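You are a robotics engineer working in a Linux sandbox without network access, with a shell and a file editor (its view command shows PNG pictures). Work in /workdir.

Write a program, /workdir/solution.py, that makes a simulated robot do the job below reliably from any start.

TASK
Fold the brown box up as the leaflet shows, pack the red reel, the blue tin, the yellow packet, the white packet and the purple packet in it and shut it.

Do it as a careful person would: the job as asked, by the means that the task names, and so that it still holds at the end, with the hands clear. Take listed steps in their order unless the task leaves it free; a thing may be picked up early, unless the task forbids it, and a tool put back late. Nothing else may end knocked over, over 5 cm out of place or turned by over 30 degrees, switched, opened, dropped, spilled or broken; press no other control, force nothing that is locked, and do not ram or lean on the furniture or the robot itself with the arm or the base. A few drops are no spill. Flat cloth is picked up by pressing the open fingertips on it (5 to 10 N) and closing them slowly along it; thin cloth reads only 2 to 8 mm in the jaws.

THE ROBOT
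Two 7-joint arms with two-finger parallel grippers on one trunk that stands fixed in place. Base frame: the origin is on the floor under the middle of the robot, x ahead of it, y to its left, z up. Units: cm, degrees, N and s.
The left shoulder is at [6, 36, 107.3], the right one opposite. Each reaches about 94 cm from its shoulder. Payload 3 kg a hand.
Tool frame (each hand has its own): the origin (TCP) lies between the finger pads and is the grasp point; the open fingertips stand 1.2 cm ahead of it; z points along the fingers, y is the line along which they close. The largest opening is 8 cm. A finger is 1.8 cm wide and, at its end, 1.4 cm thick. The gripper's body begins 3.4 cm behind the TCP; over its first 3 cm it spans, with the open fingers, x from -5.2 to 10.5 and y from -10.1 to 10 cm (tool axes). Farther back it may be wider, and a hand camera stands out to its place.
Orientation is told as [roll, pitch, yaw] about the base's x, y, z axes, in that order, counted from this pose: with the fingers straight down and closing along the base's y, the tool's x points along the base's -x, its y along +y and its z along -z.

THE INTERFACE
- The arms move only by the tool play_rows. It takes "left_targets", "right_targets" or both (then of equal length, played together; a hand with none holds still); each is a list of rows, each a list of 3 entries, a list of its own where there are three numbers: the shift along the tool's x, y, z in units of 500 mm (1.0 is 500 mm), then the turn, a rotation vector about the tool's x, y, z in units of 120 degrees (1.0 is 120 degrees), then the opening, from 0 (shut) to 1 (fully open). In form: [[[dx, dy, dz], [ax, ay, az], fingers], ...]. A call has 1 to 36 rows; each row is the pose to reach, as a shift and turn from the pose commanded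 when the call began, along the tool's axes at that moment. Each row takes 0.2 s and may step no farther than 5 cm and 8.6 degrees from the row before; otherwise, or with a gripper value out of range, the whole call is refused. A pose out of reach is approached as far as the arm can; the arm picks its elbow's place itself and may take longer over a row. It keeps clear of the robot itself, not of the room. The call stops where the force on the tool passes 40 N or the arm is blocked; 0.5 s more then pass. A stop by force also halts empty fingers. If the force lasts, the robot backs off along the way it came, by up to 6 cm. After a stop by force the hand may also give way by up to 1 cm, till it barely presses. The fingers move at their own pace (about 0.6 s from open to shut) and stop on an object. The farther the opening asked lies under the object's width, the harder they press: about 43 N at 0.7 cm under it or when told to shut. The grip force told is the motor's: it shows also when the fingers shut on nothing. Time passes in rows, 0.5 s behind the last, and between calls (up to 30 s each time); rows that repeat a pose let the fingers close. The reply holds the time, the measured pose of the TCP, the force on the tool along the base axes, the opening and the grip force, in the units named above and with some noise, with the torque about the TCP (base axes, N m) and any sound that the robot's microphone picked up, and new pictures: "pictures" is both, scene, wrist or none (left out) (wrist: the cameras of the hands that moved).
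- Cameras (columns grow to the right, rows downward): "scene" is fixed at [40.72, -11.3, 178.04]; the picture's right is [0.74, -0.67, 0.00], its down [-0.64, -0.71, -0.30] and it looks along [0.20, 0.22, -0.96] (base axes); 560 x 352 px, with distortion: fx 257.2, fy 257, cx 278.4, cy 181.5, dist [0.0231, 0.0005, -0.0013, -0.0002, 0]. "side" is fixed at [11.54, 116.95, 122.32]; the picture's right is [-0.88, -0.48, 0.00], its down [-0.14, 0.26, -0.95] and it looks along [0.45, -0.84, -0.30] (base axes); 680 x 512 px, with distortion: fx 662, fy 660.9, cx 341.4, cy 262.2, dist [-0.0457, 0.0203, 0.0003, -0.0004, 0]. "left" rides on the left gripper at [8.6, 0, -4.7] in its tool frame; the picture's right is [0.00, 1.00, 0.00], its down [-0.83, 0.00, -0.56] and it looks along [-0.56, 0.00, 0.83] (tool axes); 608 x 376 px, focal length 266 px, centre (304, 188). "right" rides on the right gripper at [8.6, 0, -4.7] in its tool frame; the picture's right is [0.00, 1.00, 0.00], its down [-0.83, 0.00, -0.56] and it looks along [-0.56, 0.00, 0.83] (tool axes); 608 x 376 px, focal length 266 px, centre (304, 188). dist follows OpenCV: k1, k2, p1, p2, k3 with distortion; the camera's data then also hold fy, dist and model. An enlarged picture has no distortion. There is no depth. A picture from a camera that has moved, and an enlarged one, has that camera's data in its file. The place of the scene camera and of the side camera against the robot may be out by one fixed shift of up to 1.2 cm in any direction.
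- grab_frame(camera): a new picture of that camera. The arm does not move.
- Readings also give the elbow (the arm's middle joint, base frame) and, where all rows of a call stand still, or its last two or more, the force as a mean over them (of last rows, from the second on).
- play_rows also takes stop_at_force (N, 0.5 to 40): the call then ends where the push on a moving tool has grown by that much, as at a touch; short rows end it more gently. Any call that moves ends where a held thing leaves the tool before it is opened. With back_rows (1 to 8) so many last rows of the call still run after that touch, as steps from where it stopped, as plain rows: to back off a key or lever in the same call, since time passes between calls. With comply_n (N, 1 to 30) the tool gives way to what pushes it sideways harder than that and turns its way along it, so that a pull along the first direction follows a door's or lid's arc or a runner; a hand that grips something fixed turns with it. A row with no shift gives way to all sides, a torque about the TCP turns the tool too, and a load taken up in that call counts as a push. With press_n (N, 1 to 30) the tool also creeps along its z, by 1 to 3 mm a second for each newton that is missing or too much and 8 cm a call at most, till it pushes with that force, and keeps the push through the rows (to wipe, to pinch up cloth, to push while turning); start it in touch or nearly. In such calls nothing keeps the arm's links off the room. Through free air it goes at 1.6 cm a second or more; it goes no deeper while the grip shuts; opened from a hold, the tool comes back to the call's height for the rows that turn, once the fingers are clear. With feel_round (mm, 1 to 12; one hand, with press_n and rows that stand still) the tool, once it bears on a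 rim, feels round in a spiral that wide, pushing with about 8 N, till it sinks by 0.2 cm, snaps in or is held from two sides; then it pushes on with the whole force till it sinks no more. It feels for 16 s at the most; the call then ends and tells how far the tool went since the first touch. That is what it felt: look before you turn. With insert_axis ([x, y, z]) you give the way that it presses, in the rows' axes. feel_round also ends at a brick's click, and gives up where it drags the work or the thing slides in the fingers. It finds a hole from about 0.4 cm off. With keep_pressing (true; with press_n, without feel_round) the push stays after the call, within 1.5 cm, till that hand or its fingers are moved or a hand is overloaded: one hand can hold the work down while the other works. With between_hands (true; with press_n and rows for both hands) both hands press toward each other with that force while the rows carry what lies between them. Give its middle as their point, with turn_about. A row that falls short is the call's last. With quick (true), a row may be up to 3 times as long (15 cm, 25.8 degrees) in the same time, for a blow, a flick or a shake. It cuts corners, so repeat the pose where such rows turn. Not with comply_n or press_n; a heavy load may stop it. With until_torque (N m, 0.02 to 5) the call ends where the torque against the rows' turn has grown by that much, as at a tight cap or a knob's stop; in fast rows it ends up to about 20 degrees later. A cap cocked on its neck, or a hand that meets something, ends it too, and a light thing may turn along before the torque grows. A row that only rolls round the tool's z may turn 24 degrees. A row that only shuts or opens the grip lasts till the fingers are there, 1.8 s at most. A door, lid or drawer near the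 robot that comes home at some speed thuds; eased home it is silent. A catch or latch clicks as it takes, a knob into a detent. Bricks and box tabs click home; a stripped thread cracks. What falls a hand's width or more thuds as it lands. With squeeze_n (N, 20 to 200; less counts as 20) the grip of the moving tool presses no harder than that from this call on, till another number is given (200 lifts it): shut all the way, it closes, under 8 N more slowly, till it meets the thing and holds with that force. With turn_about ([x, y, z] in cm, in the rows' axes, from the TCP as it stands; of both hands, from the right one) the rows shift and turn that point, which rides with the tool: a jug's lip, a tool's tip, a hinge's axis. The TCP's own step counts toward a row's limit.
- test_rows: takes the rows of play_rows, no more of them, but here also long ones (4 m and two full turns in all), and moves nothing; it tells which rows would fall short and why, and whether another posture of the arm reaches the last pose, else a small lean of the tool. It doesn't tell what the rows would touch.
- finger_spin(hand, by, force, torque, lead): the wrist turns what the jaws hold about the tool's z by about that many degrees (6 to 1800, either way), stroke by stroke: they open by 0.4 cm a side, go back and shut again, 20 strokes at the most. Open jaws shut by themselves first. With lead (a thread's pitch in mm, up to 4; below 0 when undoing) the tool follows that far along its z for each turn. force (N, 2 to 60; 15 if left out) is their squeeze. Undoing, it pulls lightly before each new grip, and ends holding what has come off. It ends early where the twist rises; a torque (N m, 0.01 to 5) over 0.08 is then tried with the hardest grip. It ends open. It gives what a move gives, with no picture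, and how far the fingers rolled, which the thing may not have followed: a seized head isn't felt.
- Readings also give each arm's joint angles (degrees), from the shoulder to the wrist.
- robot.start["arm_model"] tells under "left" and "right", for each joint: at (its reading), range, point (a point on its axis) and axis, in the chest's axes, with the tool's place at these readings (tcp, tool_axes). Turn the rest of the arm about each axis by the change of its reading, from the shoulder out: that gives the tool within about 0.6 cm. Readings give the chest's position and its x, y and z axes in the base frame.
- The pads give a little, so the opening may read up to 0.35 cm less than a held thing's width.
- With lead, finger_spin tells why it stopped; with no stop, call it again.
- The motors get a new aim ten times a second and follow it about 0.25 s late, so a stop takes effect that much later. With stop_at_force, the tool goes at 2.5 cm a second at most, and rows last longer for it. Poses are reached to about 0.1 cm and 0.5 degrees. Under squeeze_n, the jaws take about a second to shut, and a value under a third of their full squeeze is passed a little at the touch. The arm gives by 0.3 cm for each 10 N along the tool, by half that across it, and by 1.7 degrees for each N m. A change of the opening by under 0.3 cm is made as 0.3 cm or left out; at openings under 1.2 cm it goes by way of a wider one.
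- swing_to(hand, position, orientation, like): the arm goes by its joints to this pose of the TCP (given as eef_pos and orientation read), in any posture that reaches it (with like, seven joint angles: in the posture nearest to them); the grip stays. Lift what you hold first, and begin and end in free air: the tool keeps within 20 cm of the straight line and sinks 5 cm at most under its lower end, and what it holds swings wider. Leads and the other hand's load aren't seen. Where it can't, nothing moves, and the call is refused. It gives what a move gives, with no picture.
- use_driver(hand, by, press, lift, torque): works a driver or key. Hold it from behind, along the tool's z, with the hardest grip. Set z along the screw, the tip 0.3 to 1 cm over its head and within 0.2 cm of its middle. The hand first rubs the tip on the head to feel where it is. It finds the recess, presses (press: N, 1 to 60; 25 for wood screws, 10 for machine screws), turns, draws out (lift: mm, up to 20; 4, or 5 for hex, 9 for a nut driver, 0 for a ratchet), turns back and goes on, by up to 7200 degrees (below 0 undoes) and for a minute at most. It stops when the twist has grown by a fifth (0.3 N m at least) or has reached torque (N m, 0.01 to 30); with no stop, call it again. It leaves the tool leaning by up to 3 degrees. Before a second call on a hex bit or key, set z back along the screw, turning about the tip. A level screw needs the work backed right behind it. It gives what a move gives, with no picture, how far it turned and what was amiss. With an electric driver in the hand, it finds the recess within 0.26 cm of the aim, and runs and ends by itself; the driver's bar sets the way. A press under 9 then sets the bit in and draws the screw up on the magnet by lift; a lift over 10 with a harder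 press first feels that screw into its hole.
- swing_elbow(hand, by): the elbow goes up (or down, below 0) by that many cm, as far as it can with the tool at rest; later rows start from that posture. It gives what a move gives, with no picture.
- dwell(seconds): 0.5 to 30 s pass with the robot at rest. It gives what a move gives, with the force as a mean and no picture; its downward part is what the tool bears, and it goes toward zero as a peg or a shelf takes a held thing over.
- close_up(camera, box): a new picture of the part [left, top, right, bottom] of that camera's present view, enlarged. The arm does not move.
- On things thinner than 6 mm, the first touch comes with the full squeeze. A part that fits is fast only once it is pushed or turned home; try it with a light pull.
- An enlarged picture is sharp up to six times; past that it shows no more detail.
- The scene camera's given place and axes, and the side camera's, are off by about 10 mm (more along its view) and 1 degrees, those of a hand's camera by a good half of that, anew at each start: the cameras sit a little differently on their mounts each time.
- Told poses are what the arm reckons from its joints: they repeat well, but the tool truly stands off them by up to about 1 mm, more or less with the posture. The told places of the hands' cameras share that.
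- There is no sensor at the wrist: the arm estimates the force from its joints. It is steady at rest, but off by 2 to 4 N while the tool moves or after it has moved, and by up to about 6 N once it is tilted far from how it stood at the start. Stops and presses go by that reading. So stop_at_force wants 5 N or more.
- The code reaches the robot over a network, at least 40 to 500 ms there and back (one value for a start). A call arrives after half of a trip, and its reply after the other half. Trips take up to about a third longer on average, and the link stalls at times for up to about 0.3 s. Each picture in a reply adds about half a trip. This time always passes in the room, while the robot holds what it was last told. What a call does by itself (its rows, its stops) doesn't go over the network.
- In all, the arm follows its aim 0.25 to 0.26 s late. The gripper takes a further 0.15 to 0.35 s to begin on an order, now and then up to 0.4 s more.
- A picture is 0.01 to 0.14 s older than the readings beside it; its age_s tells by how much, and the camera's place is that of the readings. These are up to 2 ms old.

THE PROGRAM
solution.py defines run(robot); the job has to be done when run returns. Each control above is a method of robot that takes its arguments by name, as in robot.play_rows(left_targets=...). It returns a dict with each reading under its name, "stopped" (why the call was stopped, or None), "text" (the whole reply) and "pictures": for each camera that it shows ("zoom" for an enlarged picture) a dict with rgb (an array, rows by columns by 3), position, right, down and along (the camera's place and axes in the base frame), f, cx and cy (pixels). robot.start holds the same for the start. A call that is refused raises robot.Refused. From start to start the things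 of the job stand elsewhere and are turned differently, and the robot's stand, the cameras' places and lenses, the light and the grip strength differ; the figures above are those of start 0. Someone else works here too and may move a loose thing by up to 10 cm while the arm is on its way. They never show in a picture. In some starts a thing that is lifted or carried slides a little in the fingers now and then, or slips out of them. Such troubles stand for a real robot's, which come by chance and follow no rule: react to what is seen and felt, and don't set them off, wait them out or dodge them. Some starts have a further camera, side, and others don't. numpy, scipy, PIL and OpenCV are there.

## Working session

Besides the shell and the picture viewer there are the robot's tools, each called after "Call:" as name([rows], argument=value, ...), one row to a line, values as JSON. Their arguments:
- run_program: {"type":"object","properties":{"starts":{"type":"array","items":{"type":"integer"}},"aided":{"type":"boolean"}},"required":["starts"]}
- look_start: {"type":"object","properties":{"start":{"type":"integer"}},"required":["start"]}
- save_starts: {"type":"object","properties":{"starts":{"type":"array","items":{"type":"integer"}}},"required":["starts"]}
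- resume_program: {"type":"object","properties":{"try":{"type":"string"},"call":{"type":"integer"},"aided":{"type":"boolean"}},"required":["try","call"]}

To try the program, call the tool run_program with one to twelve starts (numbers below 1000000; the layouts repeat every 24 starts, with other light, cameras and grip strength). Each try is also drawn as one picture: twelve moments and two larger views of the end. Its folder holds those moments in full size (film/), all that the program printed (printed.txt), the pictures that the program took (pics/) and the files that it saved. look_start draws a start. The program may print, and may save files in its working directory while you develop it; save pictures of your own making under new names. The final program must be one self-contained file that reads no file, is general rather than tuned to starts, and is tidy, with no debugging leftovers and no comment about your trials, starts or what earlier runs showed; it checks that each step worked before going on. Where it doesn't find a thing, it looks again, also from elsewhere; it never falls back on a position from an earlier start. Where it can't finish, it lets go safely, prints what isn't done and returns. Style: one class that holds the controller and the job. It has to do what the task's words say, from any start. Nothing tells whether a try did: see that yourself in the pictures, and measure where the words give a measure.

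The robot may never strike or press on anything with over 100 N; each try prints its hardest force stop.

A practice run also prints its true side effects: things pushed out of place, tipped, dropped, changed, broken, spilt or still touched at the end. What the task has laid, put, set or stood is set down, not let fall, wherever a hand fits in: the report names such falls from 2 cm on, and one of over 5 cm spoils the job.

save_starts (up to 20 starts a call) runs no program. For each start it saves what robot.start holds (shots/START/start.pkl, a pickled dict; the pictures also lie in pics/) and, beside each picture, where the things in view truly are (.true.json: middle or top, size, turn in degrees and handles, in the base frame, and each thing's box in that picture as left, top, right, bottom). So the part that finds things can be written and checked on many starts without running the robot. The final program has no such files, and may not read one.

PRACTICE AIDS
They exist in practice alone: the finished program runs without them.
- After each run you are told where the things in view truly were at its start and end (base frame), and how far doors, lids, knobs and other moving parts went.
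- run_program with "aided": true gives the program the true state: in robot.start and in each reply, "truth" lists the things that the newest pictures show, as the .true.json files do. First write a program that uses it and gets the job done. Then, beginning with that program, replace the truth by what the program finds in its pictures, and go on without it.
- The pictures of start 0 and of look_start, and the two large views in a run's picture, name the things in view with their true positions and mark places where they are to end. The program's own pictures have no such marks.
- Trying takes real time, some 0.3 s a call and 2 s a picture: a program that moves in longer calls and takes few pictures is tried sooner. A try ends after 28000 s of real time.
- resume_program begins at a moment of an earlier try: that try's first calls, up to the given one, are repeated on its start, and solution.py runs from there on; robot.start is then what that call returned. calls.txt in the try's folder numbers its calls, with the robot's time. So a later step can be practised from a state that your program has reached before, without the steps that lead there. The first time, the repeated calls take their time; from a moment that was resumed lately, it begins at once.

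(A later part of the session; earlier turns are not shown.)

```bash
cd /workdir; ls dev dev/src
```

```text
dev:
dump.py
e1.py
e10.py
e11.py
e12.py
e13.py
e14.py
e15.py
e16.py
e17.py
e18.py
e19.py
e2.py
e20.py
e21.py
e22.py
e3.py
e4.py
e5.py
e6.py
e7.py
e8.py
e9.py
geo.py
last.sh
lib.py
lib2.py
m0.png
m1.png
mont.py
ortho.py
outline.py
s1.py
s2.py
s3.py
s4.py
s5.py
s6.py
src
sum.py
t.png
t_cal.py
tile.py

dev/src:
10_head.py
30_vision.py
```

```bash
cd /workdir; cat dev/src/10_head.py; cat dev/src/30_vision.py
```

```text
"""Folds the mailer box, packs five small things into it and shuts it.

Lengths are in cm and angles in degrees. The box frame has its origin on the table under the
middle of the box's floor, +y toward the lid and +x toward the robot once the blank is laid out.
A pose is a tuple (TCP position, tool axes, opening) in the base frame; None in a waypoint keeps
that entry as it is.
"""
import cv2
import numpy as np
from scipy import ndimage
from scipy.optimize import least_squares, linear_sum_assignment
from scipy.spatial.transform import Rotation

X, Y, Z = np.eye(3)
DOWN = np.diag([-1.0, 1.0, -1.0])
HANDS = {"left": 1, "right": -1}

# Points of the tool: between the fingertips, their edge away from the camera, and toward it.
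TIP, TOE, HEEL = (0, 0, 1.2), (-0.9, 0, 1.2), (0.9, 0, 1.2)
FINGER = 1.18

# Colours as (log red/green, log blue/green): the table's own, the others relative to it.
TABLE = (-0.18, -0.2)
CARD = (0.38, -0.12)

# Things to pack: colour, length, width, height, round.
ITEMS = {
    "yellow packet": ((0.37, -1.0), 7.0, 3.8, 1.8, False),
    "purple packet": ((0.48, 0.65), 7.8, 3.4, 1.8, False),
    "white packet": ((0.21, 0.13), 6.4, 5.0, 1.7, False),
    "red reel": ((1.0, 0.15), 5.2, 5.2, 1.9, True),
    "blue tin": ((-0.1, 0.55), 5.3, 5.3, 1.9, True),
}

THICK = 0.3
CELL = 0.25


def vec(*values):
    return np.array(values, float)


def unit(v):
    return np.asarray(v, float) / np.linalg.norm(v)


def sin(angle):
    return np.sin(np.radians(angle))


def cos(angle):
    return np.cos(np.radians(angle))


def wrap(angle, period=360):
    return (angle + period / 2) % period - period / 2


def heading(v):
    return np.degrees(np.arctan2(v[1], v[0]))


def level(angle):
    return vec(cos(angle), sin(angle), 0)


def turn(axis, angle):
    return Rotation.from_rotvec(unit(axis) * angle, degrees=True).as_matrix()


def aim(camera, lean=0, toward=None):
    """Tool axes with the fingers down, the camera on the given side and the wrist leaning."""
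    x = unit(camera)
    upright = np.column_stack([x, np.cross(x, Z), -Z])
    return turn(np.cross(Z, x if toward is None else toward), lean) @ upright


def blank_panels():
    """The blank's panels as name: (parent, hinge point, direction from the hinge, outline)."""
    def across(*rows):
        return [(x, y) for x, y in rows] + [(-x, y) for x, y in rows[::-1]]

    panels = {
        "floor": (None, None, None, across((10.15, -8.65), (10.15, 8.65))),
        "front": ("floor", (0, -8.65), -Y, across((10.3, -8.65), (10.3, -13.96))),
        "rim": ("front", (0, -13.96), -Y, across((9.9, -13.96), (9.9, -14.63))),
        "inner": ("rim", (0, -14.63), -Y, across((9.9, -14.63), (9.55, -19.7))),
        "back": ("floor", (0, 8.65), Y, across((10.15, 8.65), (10.15, 13.95))),
        "lid": ("back", (0, 13.95), Y, across((9.75, 13.95), (9.75, 30.25))),
        "flap": ("lid", (0, 30.25), Y, across((9.25, 30.25), (8.05, 34.8))),
    }
    side = [(10.15, -8.35), (15.45, -8.35), (15.45, 8.35), (10.15, 8.35)]
    ear = [(10.45, 8.31), (15.25, 8.31), (15.25, 12.4), (14.25, 14.25), (10.45, 14.25)]
    tab = [(4.0, -19.7), (7.2, -19.7), (7.2, -20.0), (4.0, -20.0)]
    wing = [(9.75, 14.7), (10.5, 14.85), (11.5, 15.45), (12.4, 16.4), (13.4, 18.0),
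            (14.2, 19.6), (14.2, 27.95), (9.75, 29.65)]
    for end, sx in (("near", 1), ("far", -1)):
        panels[f"{end} side"] = ("floor", (10.15 * sx, 0), sx * X, np.array(side) * (sx, 1))
        panels[f"{end} tab"] = ("inner", (0, -19.7), -Y, np.array(tab) * (sx, 1))
        panels[f"{end} wing"] = ("lid", (9.7 * sx, 0), sx * X, np.array(wing) * (sx, 1))
        for wall, sy in (("front", -1), ("back", 1)):
            panels[f"{end} {wall} ear"] = (f"{end} side", (0, 8.31 * sy), sy * Y,
                                           np.array(ear) * (sx, sy))
    return panels


PANELS = blank_panels()


def solids(angles):
    """The corners of each panel in the box frame, with its hinges at the given angles."""
    frames, corners = {}, {}
    for name, (parent, hinge, out, outline) in PANELS.items():
        axes, origin = frames.get(parent, (np.eye(3), np.zeros(3)))
        if angles.get(name):
            pivot = vec(*hinge, THICK / 2)
            fold = turn(np.cross(out, Z), angles[name])
            axes, origin = axes @ fold, origin + axes @ (pivot - fold @ pivot)
        frames[name] = axes, origin
        flat = np.array([(x, y, z) for z in (0, THICK) for x, y in outline])
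        corners[name] = flat @ axes.T + origin
    return corners


class BoxPacker:
    """The controller and the job."""

    def __init__(self, robot):
        self.robot = robot
        self.reading = robot.start
        self.heard = ""
        self.goal = {hand: (*self.measured(hand), robot.start[f"{hand}_width"]) for hand in HANDS}
        self.mounts = {camera: np.zeros(6) for camera in ("scene", *HANDS)}
        self.tints = {camera: vec(*TABLE) for camera in self.mounts}
        self.table = None
        self.edge = None
        self.box = None
        self.angles = {}
        self.items = {}

    # ---------------------------------------------------------------- frames

    def box_axes(self):
        return turn(Z, self.box[2])

    def to_base(self, points, box=None, table=None):
        x, y, yaw = self.box if box is None else box
        return np.asarray(points) @ turn(Z, yaw).T + (x, y, self.table if table is None else table)

    def to_box(self, points):
        return (np.asarray(points) - (*self.box[:2], self.table)) @ self.box_axes()

    def pose(self, point, axes, opening=None, at=TIP):
        """The pose that puts the tool's point `at` on a point of the box frame."""
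        return self.to_base(np.asarray(point) - axes @ at), self.box_axes() @ axes, opening

    def measured(self, hand):
        angles = Rotation.from_euler("xyz", self.reading[f"{hand}_orientation"], degrees=True)
        return vec(*self.reading[f"{hand}_eef_pos"]), angles.as_matrix() @ DOWN

    # ---------------------------------------------------------------- pictures

    def develop(self, camera, picture):
        """Adds to a picture its colours relative to the table's."""
        rgb = cv2.GaussianBlur(picture["rgb"].astype(np.float32), (0, 0), 0.7)
        log = np.log(rgb + 6)
        chroma = log[..., [0, 2]] - log[..., [1]]
        sample = chroma[::3, ::3][log[::3, ::3, 1] > 3.8]
        tint = self.tints[camera]
        for radius in (0.13, 0.1, 0.07, 0.05):
            near = sample[np.linalg.norm(sample - tint, axis=1) < radius]
            if len(near) > 0.02 * len(sample):
                tint = np.median(near, axis=0)
        self.tints[camera] = tint
        chroma = (chroma - tint).astype(np.float32)
        warmth = rgb[..., 0] - np.exp(tint[0] - tint[1] + 0.05) * rgb[..., 2]
        card = (np.linalg.norm(chroma - CARD, axis=2) < 0.14) & (log[..., 1] > 3.0)
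        return dict(picture, camera=camera, chroma=chroma, bright=log[..., 1],
                    warmth=warmth.astype(np.float32), card=card.astype(np.float32),
                    axes=np.column_stack([picture[k] for k in ("right", "down", "along")]))

    def project(self, picture, points, mount=None):
        mount = self.mounts[picture["camera"]] if mount is None else mount
        tilt = Rotation.from_rotvec(mount[3:], degrees=True).as_matrix()
        local = ((points - picture["position"]) @ picture["axes"] - mount[:3]) @ tilt
        depth = np.maximum(local[..., 2], 1.0)
        x, y = local[..., 0] / depth, local[..., 1] / depth
        if picture.get("dist") is not None:
            k1, k2, p1, p2, k3 = picture["dist"]
            r = x * x + y * y
            gain = 1 + k1 * r + k2 * r ** 2 + k3 * r ** 3
            x, y = (x * gain + 2 * p1 * x * y + p2 * (r + 2 * x * x),
                    y * gain + p1 * (r + 2 * y * y) + 2 * p2 * x * y)
        return np.stack([picture["cx"] + picture["f"] * x,
                         picture["cy"] + picture.get("fy", picture["f"]) * y], axis=-1)

    @staticmethod
    def sample(image, pixels, outside=np.nan):
        return cv2.remap(image, pixels.astype(np.float32), None, cv2.INTER_LINEAR,
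                         borderValue=(outside,) * 4)

    def top_view(self, picture, image, grid, height, outside=np.nan):
        """An image of the picture as it lies on a level plane, at the grid's points."""
        points = np.dstack([grid, np.full(grid.shape[:2], height)])
        return self.sample(image, self.project(picture, points), outside)

    @staticmethod
    def grid(x0=25, x1=120, y0=-85, y1=85, cell=CELL):
        return np.dstack(np.meshgrid(np.arange(x0, x1, cell), np.arange(y0, y1, cell),
                                     indexing="ij"))

    def silhouette(self, picture, bodies):
        mask = np.zeros(picture["card"].shape, np.uint8)
        for corners in bodies:
            hull = cv2.convexHull(np.int32(np.clip(self.project(picture, corners), -3e3, 3e3) * 8))
            cv2.fillConvexPoly(mask, hull, 1, shift=3)
        return mask.astype(np.float32)

    # ---------------------------------------------------------------- finding the box

    def outline(self, picture, trusted, reach):
        """Points on the box's outline, with their normals and places as found in the picture."""
        bodies = solids(self.angles)
        mask = self.silhouette(picture, [self.to_base(c) for c in bodies.values()])
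        points, normals = [], []
        for name in trusted:
            pixels = self.project(picture, self.to_base(bodies[name]))
            hull = cv2.convexHull(pixels.astype(np.float32), returnPoints=False).ravel()
            for a, b in zip(hull, np.roll(hull, -1)):
                along = pixels[b] - pixels[a]
                count = int(min(np.linalg.norm(along), 400) / 4)
                normal = unit((along[1], -along[0])) if count else None
                for share in (np.arange(count) + 0.5) / max(count, 1):
                    points.append(bodies[name][a] + share * (bodies[name][b] - bodies[name][a]))
                    normals.append(normal)
        if not points:
            return np.zeros((0, 3)), np.zeros((0, 2)), np.zeros((0, 2))
        points, normals = np.array(points), np.array(normals)
        pixels = self.project(picture, self.to_base(points))
        steps = np.arange(-reach - 4, reach + 4.1, 0.5)
        rays = pixels[:, None] + steps[:, None] * normals[:, None]
        free = self.sample(mask, rays[:, (steps >= 2) & (steps <= 6)]).max(axis=1) < 0.5
        slope = -np.gradient(ndimage.gaussian_filter1d(self.sample(picture["warmth"], rays), 1.5),
                             axis=1)
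        card = self.sample(picture["card"], rays)
        fits = (card[:, :-16] + card[:, 2:-14] > 1) & (card[:, 14:-2] + card[:, 16:] < 1)
        score = np.nan_to_num(slope[:, 8:-8] * fits)
        best = score.argmax(axis=1) + 8
        rows = np.arange(len(points))
        before, peak, after = (slope[rows, best + k] for k in (-1, 0, 1))
        keep = free & (score.max(axis=1) > 1) & (peak >= before) & (peak > after)
        shift = 0.25 * (after - before)[keep] / (2 * peak - before - after)[keep]
        found = pixels[keep] + (steps[best[keep]] + shift)[:, None] * normals[keep]
        return points[keep], normals[keep], found

    def fit_box(self, pictures, trusted, reaches=(12, 6, 3), calibrate=False):
        """Fits the box's place to its outline; returns how many points agree with the fit.

        To calibrate, the table's height and the cameras' places on their mounts are fitted too.
        """
        cameras = sorted({p["camera"] for p in pictures}) if calibrate else []
        spread = np.ravel([[1.0] * 6 if c == "scene" else [0.5] * 6 for c in cameras])

        def misses(values):
            mounts = {**self.mounts, **dict(zip(cameras, values[4:].reshape(-1, 6)))}
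            table = values[3] if calibrate else self.table
            out = [np.sum(normals * (self.project(p, self.to_base(points, values[:3], table),
                                                  mounts[p["camera"]]) - found), axis=1)
                   for p, (points, normals, found) in zip(pictures, marks)]
            return np.concatenate([*out, 0.5 * values[4:] / spread])

        for reach in reaches:
            marks = [self.outline(p, trusted, reach) for p in pictures]
            if sum(len(m[0]) for m in marks) < 20:
                return 0
            start = np.concatenate([self.box, [self.table] * calibrate,
                                    *(self.mounts[c] for c in cameras)])
            result = least_squares(misses, start, loss="cauchy", f_scale=reach / 5, max_nfev=25)
            self.box = result.x[:3]
            if calibrate:
                self.table = result.x[3]
                self.mounts.update(zip(cameras, result.x[4:].reshape(-1, 6)))
        return int(np.sum(np.abs(result.fun) < 1.0))

    def spot_blank(self, picture):
        """Finds the flat blank, and by its size the table's height, without any first guess."""
        cell, depth = 0.5, 100.0
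        grid = self.grid(10, 130, -80, 80, cell)
        plane = picture["position"][2] - depth
        seen = ndimage.binary_opening(self.top_view(picture, picture["card"], grid, plane, 0) > 0.5)
        labels, count = ndimage.label(ndimage.binary_closing(seen))
        if not count:
            return False
        blob = ndimage.binary_fill_holes(labels == np.bincount(labels[labels > 0]).argmax())
        model_grid = self.grid(-16, 16, -21, 36, cell)
        model = np.zeros(model_grid.shape[:2], np.uint8)
        for *_, outline in PANELS.values():
            cv2.fillConvexPoly(model, np.int32((outline - model_grid[0, 0])[:, ::-1] / cell * 8),
                               1, shift=3)
        shape = model_grid[ndimage.binary_erosion(model) > 0]
        scale = np.sqrt((len(shape) + model.sum()) / 2 / blob.sum())
        middle, below = grid[blob].mean(axis=0), picture["position"][:2]

        def overlap(yaw):
            points = middle + (shape - shape.mean(axis=0)) @ turn(Z, yaw)[:2, :2].T / scale
            return ndimage.map_coordinates(blob, ((points - grid[0, 0]) / cell).T, order=0).mean()

        yaw = max(range(360), key=overlap)
        origin = below + (middle - below) * scale - turn(Z, yaw)[:2, :2] @ shape.mean(axis=0)
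        self.box, self.table = vec(*origin, yaw), picture["position"][2] - depth * scale
        return overlap(yaw) > 0.9 and 0.6 < scale < 1.8

    def find_edge(self, pictures):
        """The x of the table's near edge."""
        grid, starts = self.grid(25, 75, -50, 50), []
        for picture in pictures:
            off = np.linalg.norm(self.top_view(picture, picture["chroma"], grid, self.table), axis=2)
            green = ndimage.binary_opening(off < 0.12, np.ones((9, 1)))
            first = green.argmax(axis=0)
            columns = np.flatnonzero(first > 4)
            columns = columns[np.isfinite(off[first[columns] - 4, columns])]
            starts.extend(grid[first[columns], columns, 0] - CELL / 2)
        starts = np.array(starts)
        support = np.abs(starts[:, None] - starts) < 0.4
        return float(starts[support[support.sum(axis=1).argmax()]].mean())
```

```bash
cd /workdir; cat dev/lib2.py
```

```text
import numpy as np, cv2, json
from scipy.spatial.transform import Rotation as Rot
np.set_printoptions(suppress=True,linewidth=200)
DOWN=np.diag([-1.,1.,-1.]); X,Y,Z=np.eye(3)
def print(*a,**k):
    with open('log.txt','a') as f: f.write(' '.join(str(x) for x in a)+'\n')
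def V(*a): return np.array(a,float)
def unit(a): return np.asarray(a,float)/np.linalg.norm(a)
def rot(axis,deg): return Rot.from_rotvec(unit(axis)*np.radians(deg)).as_matrix()
def sin(a): return np.sin(np.radians(a))
def cos(a): return np.cos(np.radians(a))
def aim(cam,lean=None,deg=0):
    """fingers down, camera toward cam; the wrist leans toward lean"""
    x=unit(cam); R=np.column_stack([x,np.cross(-Z,x),-Z])
    return R if not deg else rot(np.cross(Z,lean),deg)@R
MID={'left':-76.,'right':75.}
def split(h,R):
    u=-R[:,2]; ax=np.cross(Z,u); n=np.linalg.norm(ax); sw=ax/n*np.arctan2(n,u[2]) if n>1e-9 else np.zeros(3)
    T=Rot.from_rotvec(-sw).as_matrix()@R@DOWN; yaw=np.degrees(np.arctan2(T[1,0],T[0,0]))
    return np.r_[np.degrees(sw[:2]),(yaw-MID[h]+180)%360-180+MID[h]]
def join(o): return Rot.from_rotvec([o[0],o[1],0],degrees=True).as_matrix()@rot(Z,o[2])@DOWN
class Trouble(Exception): pass
def boxes(w):
    B=[(-2.2,2.2,-10.1,10.1,-6,-3.4),(-3.1,3.1,-10.1,10.1,-10,-6),(-5.2,-3,-1.3,1.3,-8.5,-4.5),(7.3,10.6,-1.4,1.4,-8.5,-5.2),(3,7.3,-.6,.6,-10.3,-7.3),(-4.2,4.2,-8.8,4.2,-15,-10),(-1,1,4,10,-12.5,-10),(-4.5,4.5,-4.5,4.5,-25,-15)]
    for k in(1,-1): B+=[(-.9,.9,*sorted((k*w/2,k*(w/2+1.18))),-.8,1.2),(-1.05,1.05,*sorted((k*w/2,k*(w/2+2.6))),-3.4,-.8)]
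    return np.array(B).reshape(-1,3,2)
_G=np.array([(a,b,c) for a in(0,.5,1) for b in np.linspace(0,1,7) for c in(0,.5,1)])
def cloud(w):
    B=boxes(w); return (B[:,None,:,0]+_G[None]*(B[:,None,:,1]-B[:,None,:,0])).reshape(-1,3)
def gap(a,b):
    out=[]
    for (p,R,w),(q,S,v) in((a,b),(b,a)):
        P=(cloud(w)@R.T+p-q)@S; B=boxes(v); D=np.maximum(B[None,:,:,0]-P[:,None],P[:,None]-B[None,:,:,1])
        out.append((np.linalg.norm(np.maximum(D,0),axis=2)+np.minimum(D.max(2),0)).min())
    return min(out)
MODEL={'left': {'at': [1.87, -3.38, 1.23, 128.09, 0.06, 55.29, 3.04], 'range': [[-164.0, 164.0], [-99.0, 99.0], [-164.0, 164.0], [6.0, 174.0], [-164.0, 164.0], [-33.0, 179.0], [-209.0, 119.0]], 'point': [[6.0, 36.0, 0.0], [6.0, 36.0, 0.0], [4.14, 36.06, 31.55], [12.36, 35.61, 32.03], [48.57, 33.67, 16.94], [48.57, 33.67, 16.94], [57.36, 33.21, 6.24]], 'axis': [[0.0, 0.0, -1.0], [0.0327, 0.9995, 0.0], [0.0589, -0.0019, -0.9983], [0.0541, 0.9985, 0.0013], [-0.8208, 0.0437, 0.5695], [0.0534, 0.9986, 0.0003], [0.0, -0.0003, 1.0]], 'tcp': [57.36, 33.21, -3.76], 'tool_axes': [[-1.0, 0.0004, 0.0], [0.0004, 1.0, 0.0003], [0.0, 0.0003, -1.0]]}, 'right': {'at': [31.5, -15.4, 9.08, 134.57, 2.76, 60.64, 38.91], 'range': [[-164.0, 164.0], [-99.0, 99.0], [-164.0, 164.0], [6.0, 174.0], [-164.0, 164.0], [-33.0, 179.0], [-209.0, 119.0]], 'point': [[6.0, -36.0, 0.0], [6.0, -36.0, 0.0], [-1.16, -40.38, 30.47], [4.86, -35.17, 32.63], [33.81, -11.3, 21.01], [33.81, -11.3, 21.01], [40.66, -5.77, 10.31]], 'axis': [[0.0, 0.0, 1.0], [-0.5224, 0.8527, 0.0], [-0.2265, -0.1388, 0.9641], [-0.6456, 0.7626, -0.0419], [0.6785, 0.5475, -0.4897], [-0.6279, 0.7783, 0.0001], [0.0004, 0.0005, -1.0]], 'tcp': [40.66, -5.77, 0.31], 'tool_axes': [[-1.0, 0.0003, -0.0004], [0.0003, 1.0, 0.0005], [0.0004, 0.0005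, -1.0]]}}
def fk(h,q):
    m=MODEL[h]; R=np.eye(3); t=V(0,0,107.3); P=[]; A=[]
    for a,p,dq in zip(m['axis'],np.array(m['point']),np.asarray(q)-m['at']):
        P.append(R@p+t); A.append(R@a); S=rot(a,dq); t=t+R@(p-S@p); R=R@S
    return R@m['tcp']+t,R@np.array(m['tool_axes']).T,np.array(P),np.array(A)
def swivel(h,P):
    u=unit(P[4]-P[1]); side=unit(np.cross(Z,u)); e=P[3]-P[1]
    return np.degrees(np.arctan2(e@side,e@np.cross(u,side)))*(1 if h=='left' else -1)
def ik(h,p,R,sw,q0):
    from scipy.optimize import least_squares
    def f(q):
        a,S,P,_=fk(h,q); return np.r_[a-p,Rot.from_matrix(S@R.T).as_rotvec(degrees=True)*.5,(swivel(h,P)-sw)*.1]
    lo,hi=np.array(MODEL[h]['range']).T
    r=least_squares(f,np.clip(q0,lo+6,hi-6),bounds=(lo+5,hi-5),max_nfev=40); return r.x,r.fun
class Dev:
    def __init__(s,robot):
        s.r=robot; s.last=robot.start; s.cmd={}; s.T={}; s.n=0; s.cams={}; s.seen={}
        for h in('left','right'): s.sync(h); s.cmd[h][2]=s.last[h+'_width']
        s.table=74.0; s.edge=45.5; s.upd(robot.start); s.tr('start'); s.boxtruth()
    def upd(s,r):
        for t in r.get('truth') or []: s.T[t['name']]=t
    def meas(s,h):
        return np.array(s.last[h+'_eef_pos']),Rot.from_euler('xyz',s.last[h+'_orientation'],degrees=True).as_matrix()@DOWN
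    def sync(s,h):
        p,R=s.meas(h); s.cmd[h]=[p,R,s.cmd[h][2] if h in s.cmd else 8.]
    def F(s,h): return s.B.T@np.array(s.last[h+'_contact_force'])
    def ang(s,n): return s.T['brown box '+n]['now']
    def tr(s,tag='',cam='scene'):
        r=s.r.grab_frame(camera=cam); s.n+=1; s.upd(r); s.cams[cam]=r['pictures'][cam]
        L=r.get('truth') or []
        ab=lambda n:''.join(w[0] if w in('left','right') else w[:2].title() for w in n[10:].split())
        b=s.T.get('brown box',{})
        print(f'#{s.n} {tag}:',b.get('centre'),b.get('yaw'),b.get('tilt'),' '.join(f"{ab(t['name'])}={t['now']:.0f}" for t in sorted(L,key=lambda t:t['name']) if 'now' in t and abs(t['now']-s.seen.get(t['name'],0))>.9))
        s.seen.update({t['name']:t['now'] for t in L if 'now' in t and abs(t['now']-s.seen.get(t['name'],0))>.9})
        s.fresh=L
        return r
    PIV={'right side':(10.15,0),'left side':(-10.15,0),'front wall':(0,-8.65),'back wall':(0,8.65)}
    def boxtruth(s):
        b=s.T['brown box']; c=V(*b['centre'][:2]); yaws=[]
        for t in s.fresh:
            k=t['name'][10:]
            if k in s.PIV:
                d=V(*t['pivot'][:2])-c; q=s.PIV[k]; a=np.degrees(np.arctan2(d[1],d[0])-np.arctan2(q[1],q[0])); yaws.append((a-b['yaw']+180)%360-180)
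        s.yaw=b['yaw']+(np.clip(np.mean(yaws),-.5,.5) if yaws else 0)
        s.c=V(*c,s.table); s.B=rot(Z,s.yaw)
    def W(s,p): return s.c+s.B@np.asarray(p,float)
    def L(s,p): return s.B.T@(np.asarray(p)-s.c)
    def P(s,p,R,w=None,at=(0,0,1.2)):
        """box-frame pose of the tool point at -> base-frame waypoint"""
        return s.W(np.asarray(p,float)-R@np.asarray(at,float)),s.B@R,w
    def pt(s,h,at=(0,0,1.2)):
        p,R=s.meas(h); return s.L(p+R@np.asarray(at,float))
    def play(s,left=None,right=None,step=3.0,turn=7.0,hold=0,touch=False,**kw):
        paths={h:w for h,w in(('left',left),('right',right)) if w}
        n=max(len(w) for w in paths.values())
        cur={h:tuple(s.cmd[h]) for h in paths}; rows={h:[] for h in paths}
        for i in range(n):
            tg={h:tuple(c if a is None else a for a,c in zip(w[min(i,len(w)-1)],cur[h])) for h,w in paths.items()}
            o={h:(split(h,cur[h][1]),split(h,tg[h][1])) for h in paths}
            k=max(1,*(int(np.ceil(max(np.linalg.norm(tg[h][0]-cur[h][0])/step,np.linalg.norm(o[h][1]-o[h][0])/turn)-1e-6)) for h in paths))
            fs=[j/k for j in range(1,k+1)]
            D=max(np.linalg.norm(tg[h][0]-cur[h][0]) for h in paths)
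            if i==n-1 and D/k>1.0:
                left_=[0.]
                for g in(.25,.55,1.0,1.6,2.4):
                    if g<D/k and left_[-1]+g<D-.3: left_.append(left_[-1]+g)
                f0=1-left_[-1]/D; k0=int(np.ceil(k*f0-1e-6))
                fs=[f0*j/k0 for j in range(1,k0)]+[1-l/D for l in left_[::-1]]
            for h in paths:
                for f in fs:
                    rows[h].append((cur[h][0]+f*(tg[h][0]-cur[h][0]),join(o[h][0]+f*(o[h][1]-o[h][0])),cur[h][2]+f*(tg[h][2]-cur[h][2])))
                cur[h]=tg[h]
        for h in paths: rows[h]+=[rows[h][-1]]*hold
        N=len(next(iter(rows.values())))
        at=lambda h,i:rows[h][i] if h in rows else tuple(s.cmd[h])
        g=min((gap(at('left',i),at('right',i)),i) for i in range(N))
        if g[0]<1.5: print(f'  #{s.n+1} hands {g[0]:.1f} apart in row {g[1]} of {N}')
        if g[0]<0: raise Trouble('hands would meet')
        for h in paths:
            for p,R,w in rows[h]:
                c=cloud(w)[:8*len(_G)]@R.T+p; c=c[c[:,0]>s.edge-.3]
                if len(c) and c[:,2].min()<s.table-.3: raise Trouble(f'{h} body would meet the table {c[:,2].min():.1f}')
        for a in range(0,N,36):
            args={}
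            for h in paths:
                p0,R0,_=s.cmd[h]
                args[h+'_targets']=[[(R0.T@(p-p0)/50).tolist(),(Rot.from_matrix(R0.T@R).as_rotvec(degrees=True)/120).tolist(),float(np.clip(w/8,0,1))] for p,R,w in rows[h][a:a+36]]
            r=s.r.play_rows(**args,**kw); s.last=r; s.n+=1; s.upd(r)
            for h in paths: s.cmd[h]=list(rows[h][a:a+36][-1])
            extra=[l for l in r['text'].split('\n') if l.strip() and not l.startswith(("t:",'left_','right_','chest','left joints','right joints','stops so far'))]
            if extra: print(f'  #{s.n} !',' | '.join(extra)[:260])
            short='out of reach' in r['text']
            if r['stopped'] or short or 'press_n' in kw or 'comply_n' in kw:
                for h in paths: s.sync(h)
                if r['stopped'] and 'held thing' in r['text'] and not short:
                    for h in paths: s.cmd[h][2]=s.last[h+'_width']
                    return s.play(**{h:[rows[h][-1]] for h in paths},step=step,turn=turn,hold=hold,**kw)
                if short or (r['stopped'] and not touch): raise Trouble('blocked')
                if r['stopped']: break
        return r
    def go(s,h,*w,**kw): return s.play(**{h:list(w)},**kw)
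    def up(s,h,z=12,w=None):
        p=s.cmd[h][0].copy(); p[2]=max(p[2],s.table+z); return p,None,w
    def over(s,pose,z=12):
        p=pose[0].copy(); p[2]=s.table+z; return p,pose[1],pose[2]
    def transit(s,left=None,right=None,z=12,wide=13):
        W={}
        for h,q,k in(('left',left,1),('right',right,-1)):
            if q is None: continue
            a=s.up(h,z); b=s.over(q,max(z,q[0][2]-s.table)); mid=(a[0]+b[0])/2
            mid[1]=k*max(k*mid[1],min(k*mid[1]+wide,k*s.c[1]+17))
            W[h]=[a,(mid,join((split(h,s.cmd[h][1])+split(h,q[1]))/2),None),b]
        for h in W:
            if s.sw(h)<-10: s.go(h,W[h][0]); s.elbow(h)
        s.play(**W,step=4,turn=8)
        for h in W:
            if not 12<s.sw(h)<55 or s.last[h+'_joint angles'][1]<0: s.elbow(h)
        s.play(**{h:[q] for h,q in(('left',left),('right',right)) if q is not None})
    def sw(s,h): return swivel(h,fk(h,s.last[h+'_joint angles'])[2])
    def elbow(s,h,sw=30):
        p,R=s.meas(h); q0=np.array(s.last[h+'_joint angles']); best=None
        for g in(q0*[0,0,0,1,0,1,1]+[-40,40,70,0,-45,0,0],):
            q,e=ik(h,p,R,sw,g); c=np.abs(e).max()*200+np.abs(q-q0).max()
            if best is None or c<best[0]: best=c,q
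        t=s.last['t']; r=s.r.swing_to(hand=h,position=p.tolist(),orientation=s.last[h+'_orientation'],like=best[1].tolist()); s.n+=1; s.last=r; s.sync(h)
        print(f'  #{s.n} elbow {h} {q0} -> {best[1].round()} got',r[h+'_joint angles'],f"sw {s.sw(h):.0f} in {r['t']-t:.1f}s",r['stopped'])
    def st(s,h,tag='',at=(0,0,1.2)):
        p,R=s.meas(h)
        print(f'  #{s.n} {tag} {h[0]} at',s.pt(h,at).round(2),'err',(s.B.T@(p-s.cmd[h][0])).round(2),'F',s.F(h).round(1),'w',s.last[h+'_width'],f'sw {s.sw(h):.0f}')
    def zoom(s,cam,p,size):
        if cam not in s.cams: s.cams[cam]=s.r.grab_frame(camera=cam)['pictures'][cam]; s.n+=1
        c=s.cams[cam]
        d=np.asarray(p)-c['position']; z=d@c['along']; u=c['cx']+c['f']*(d@c['right'])/z; v=c['cy']+c['f']*(d@c['down'])/z
        H,Wd=c['rgb'].shape[:2]; a=size*c['f']/z/2; b=a*H/Wd
        s.n+=1
        return s.r.close_up(camera=cam,box=[max(0,u-a),max(0,v-b),min(Wd,u+a),min(H,v+b)])
def run(robot):
    d=Dev(robot)
    try: main(d)
    except Trouble as e:
        print('TROUBLE',e); d.st('left'); d.st('right'); d.tr('trouble'); d.zoom('side',d.W([0,0,8]),70)
```

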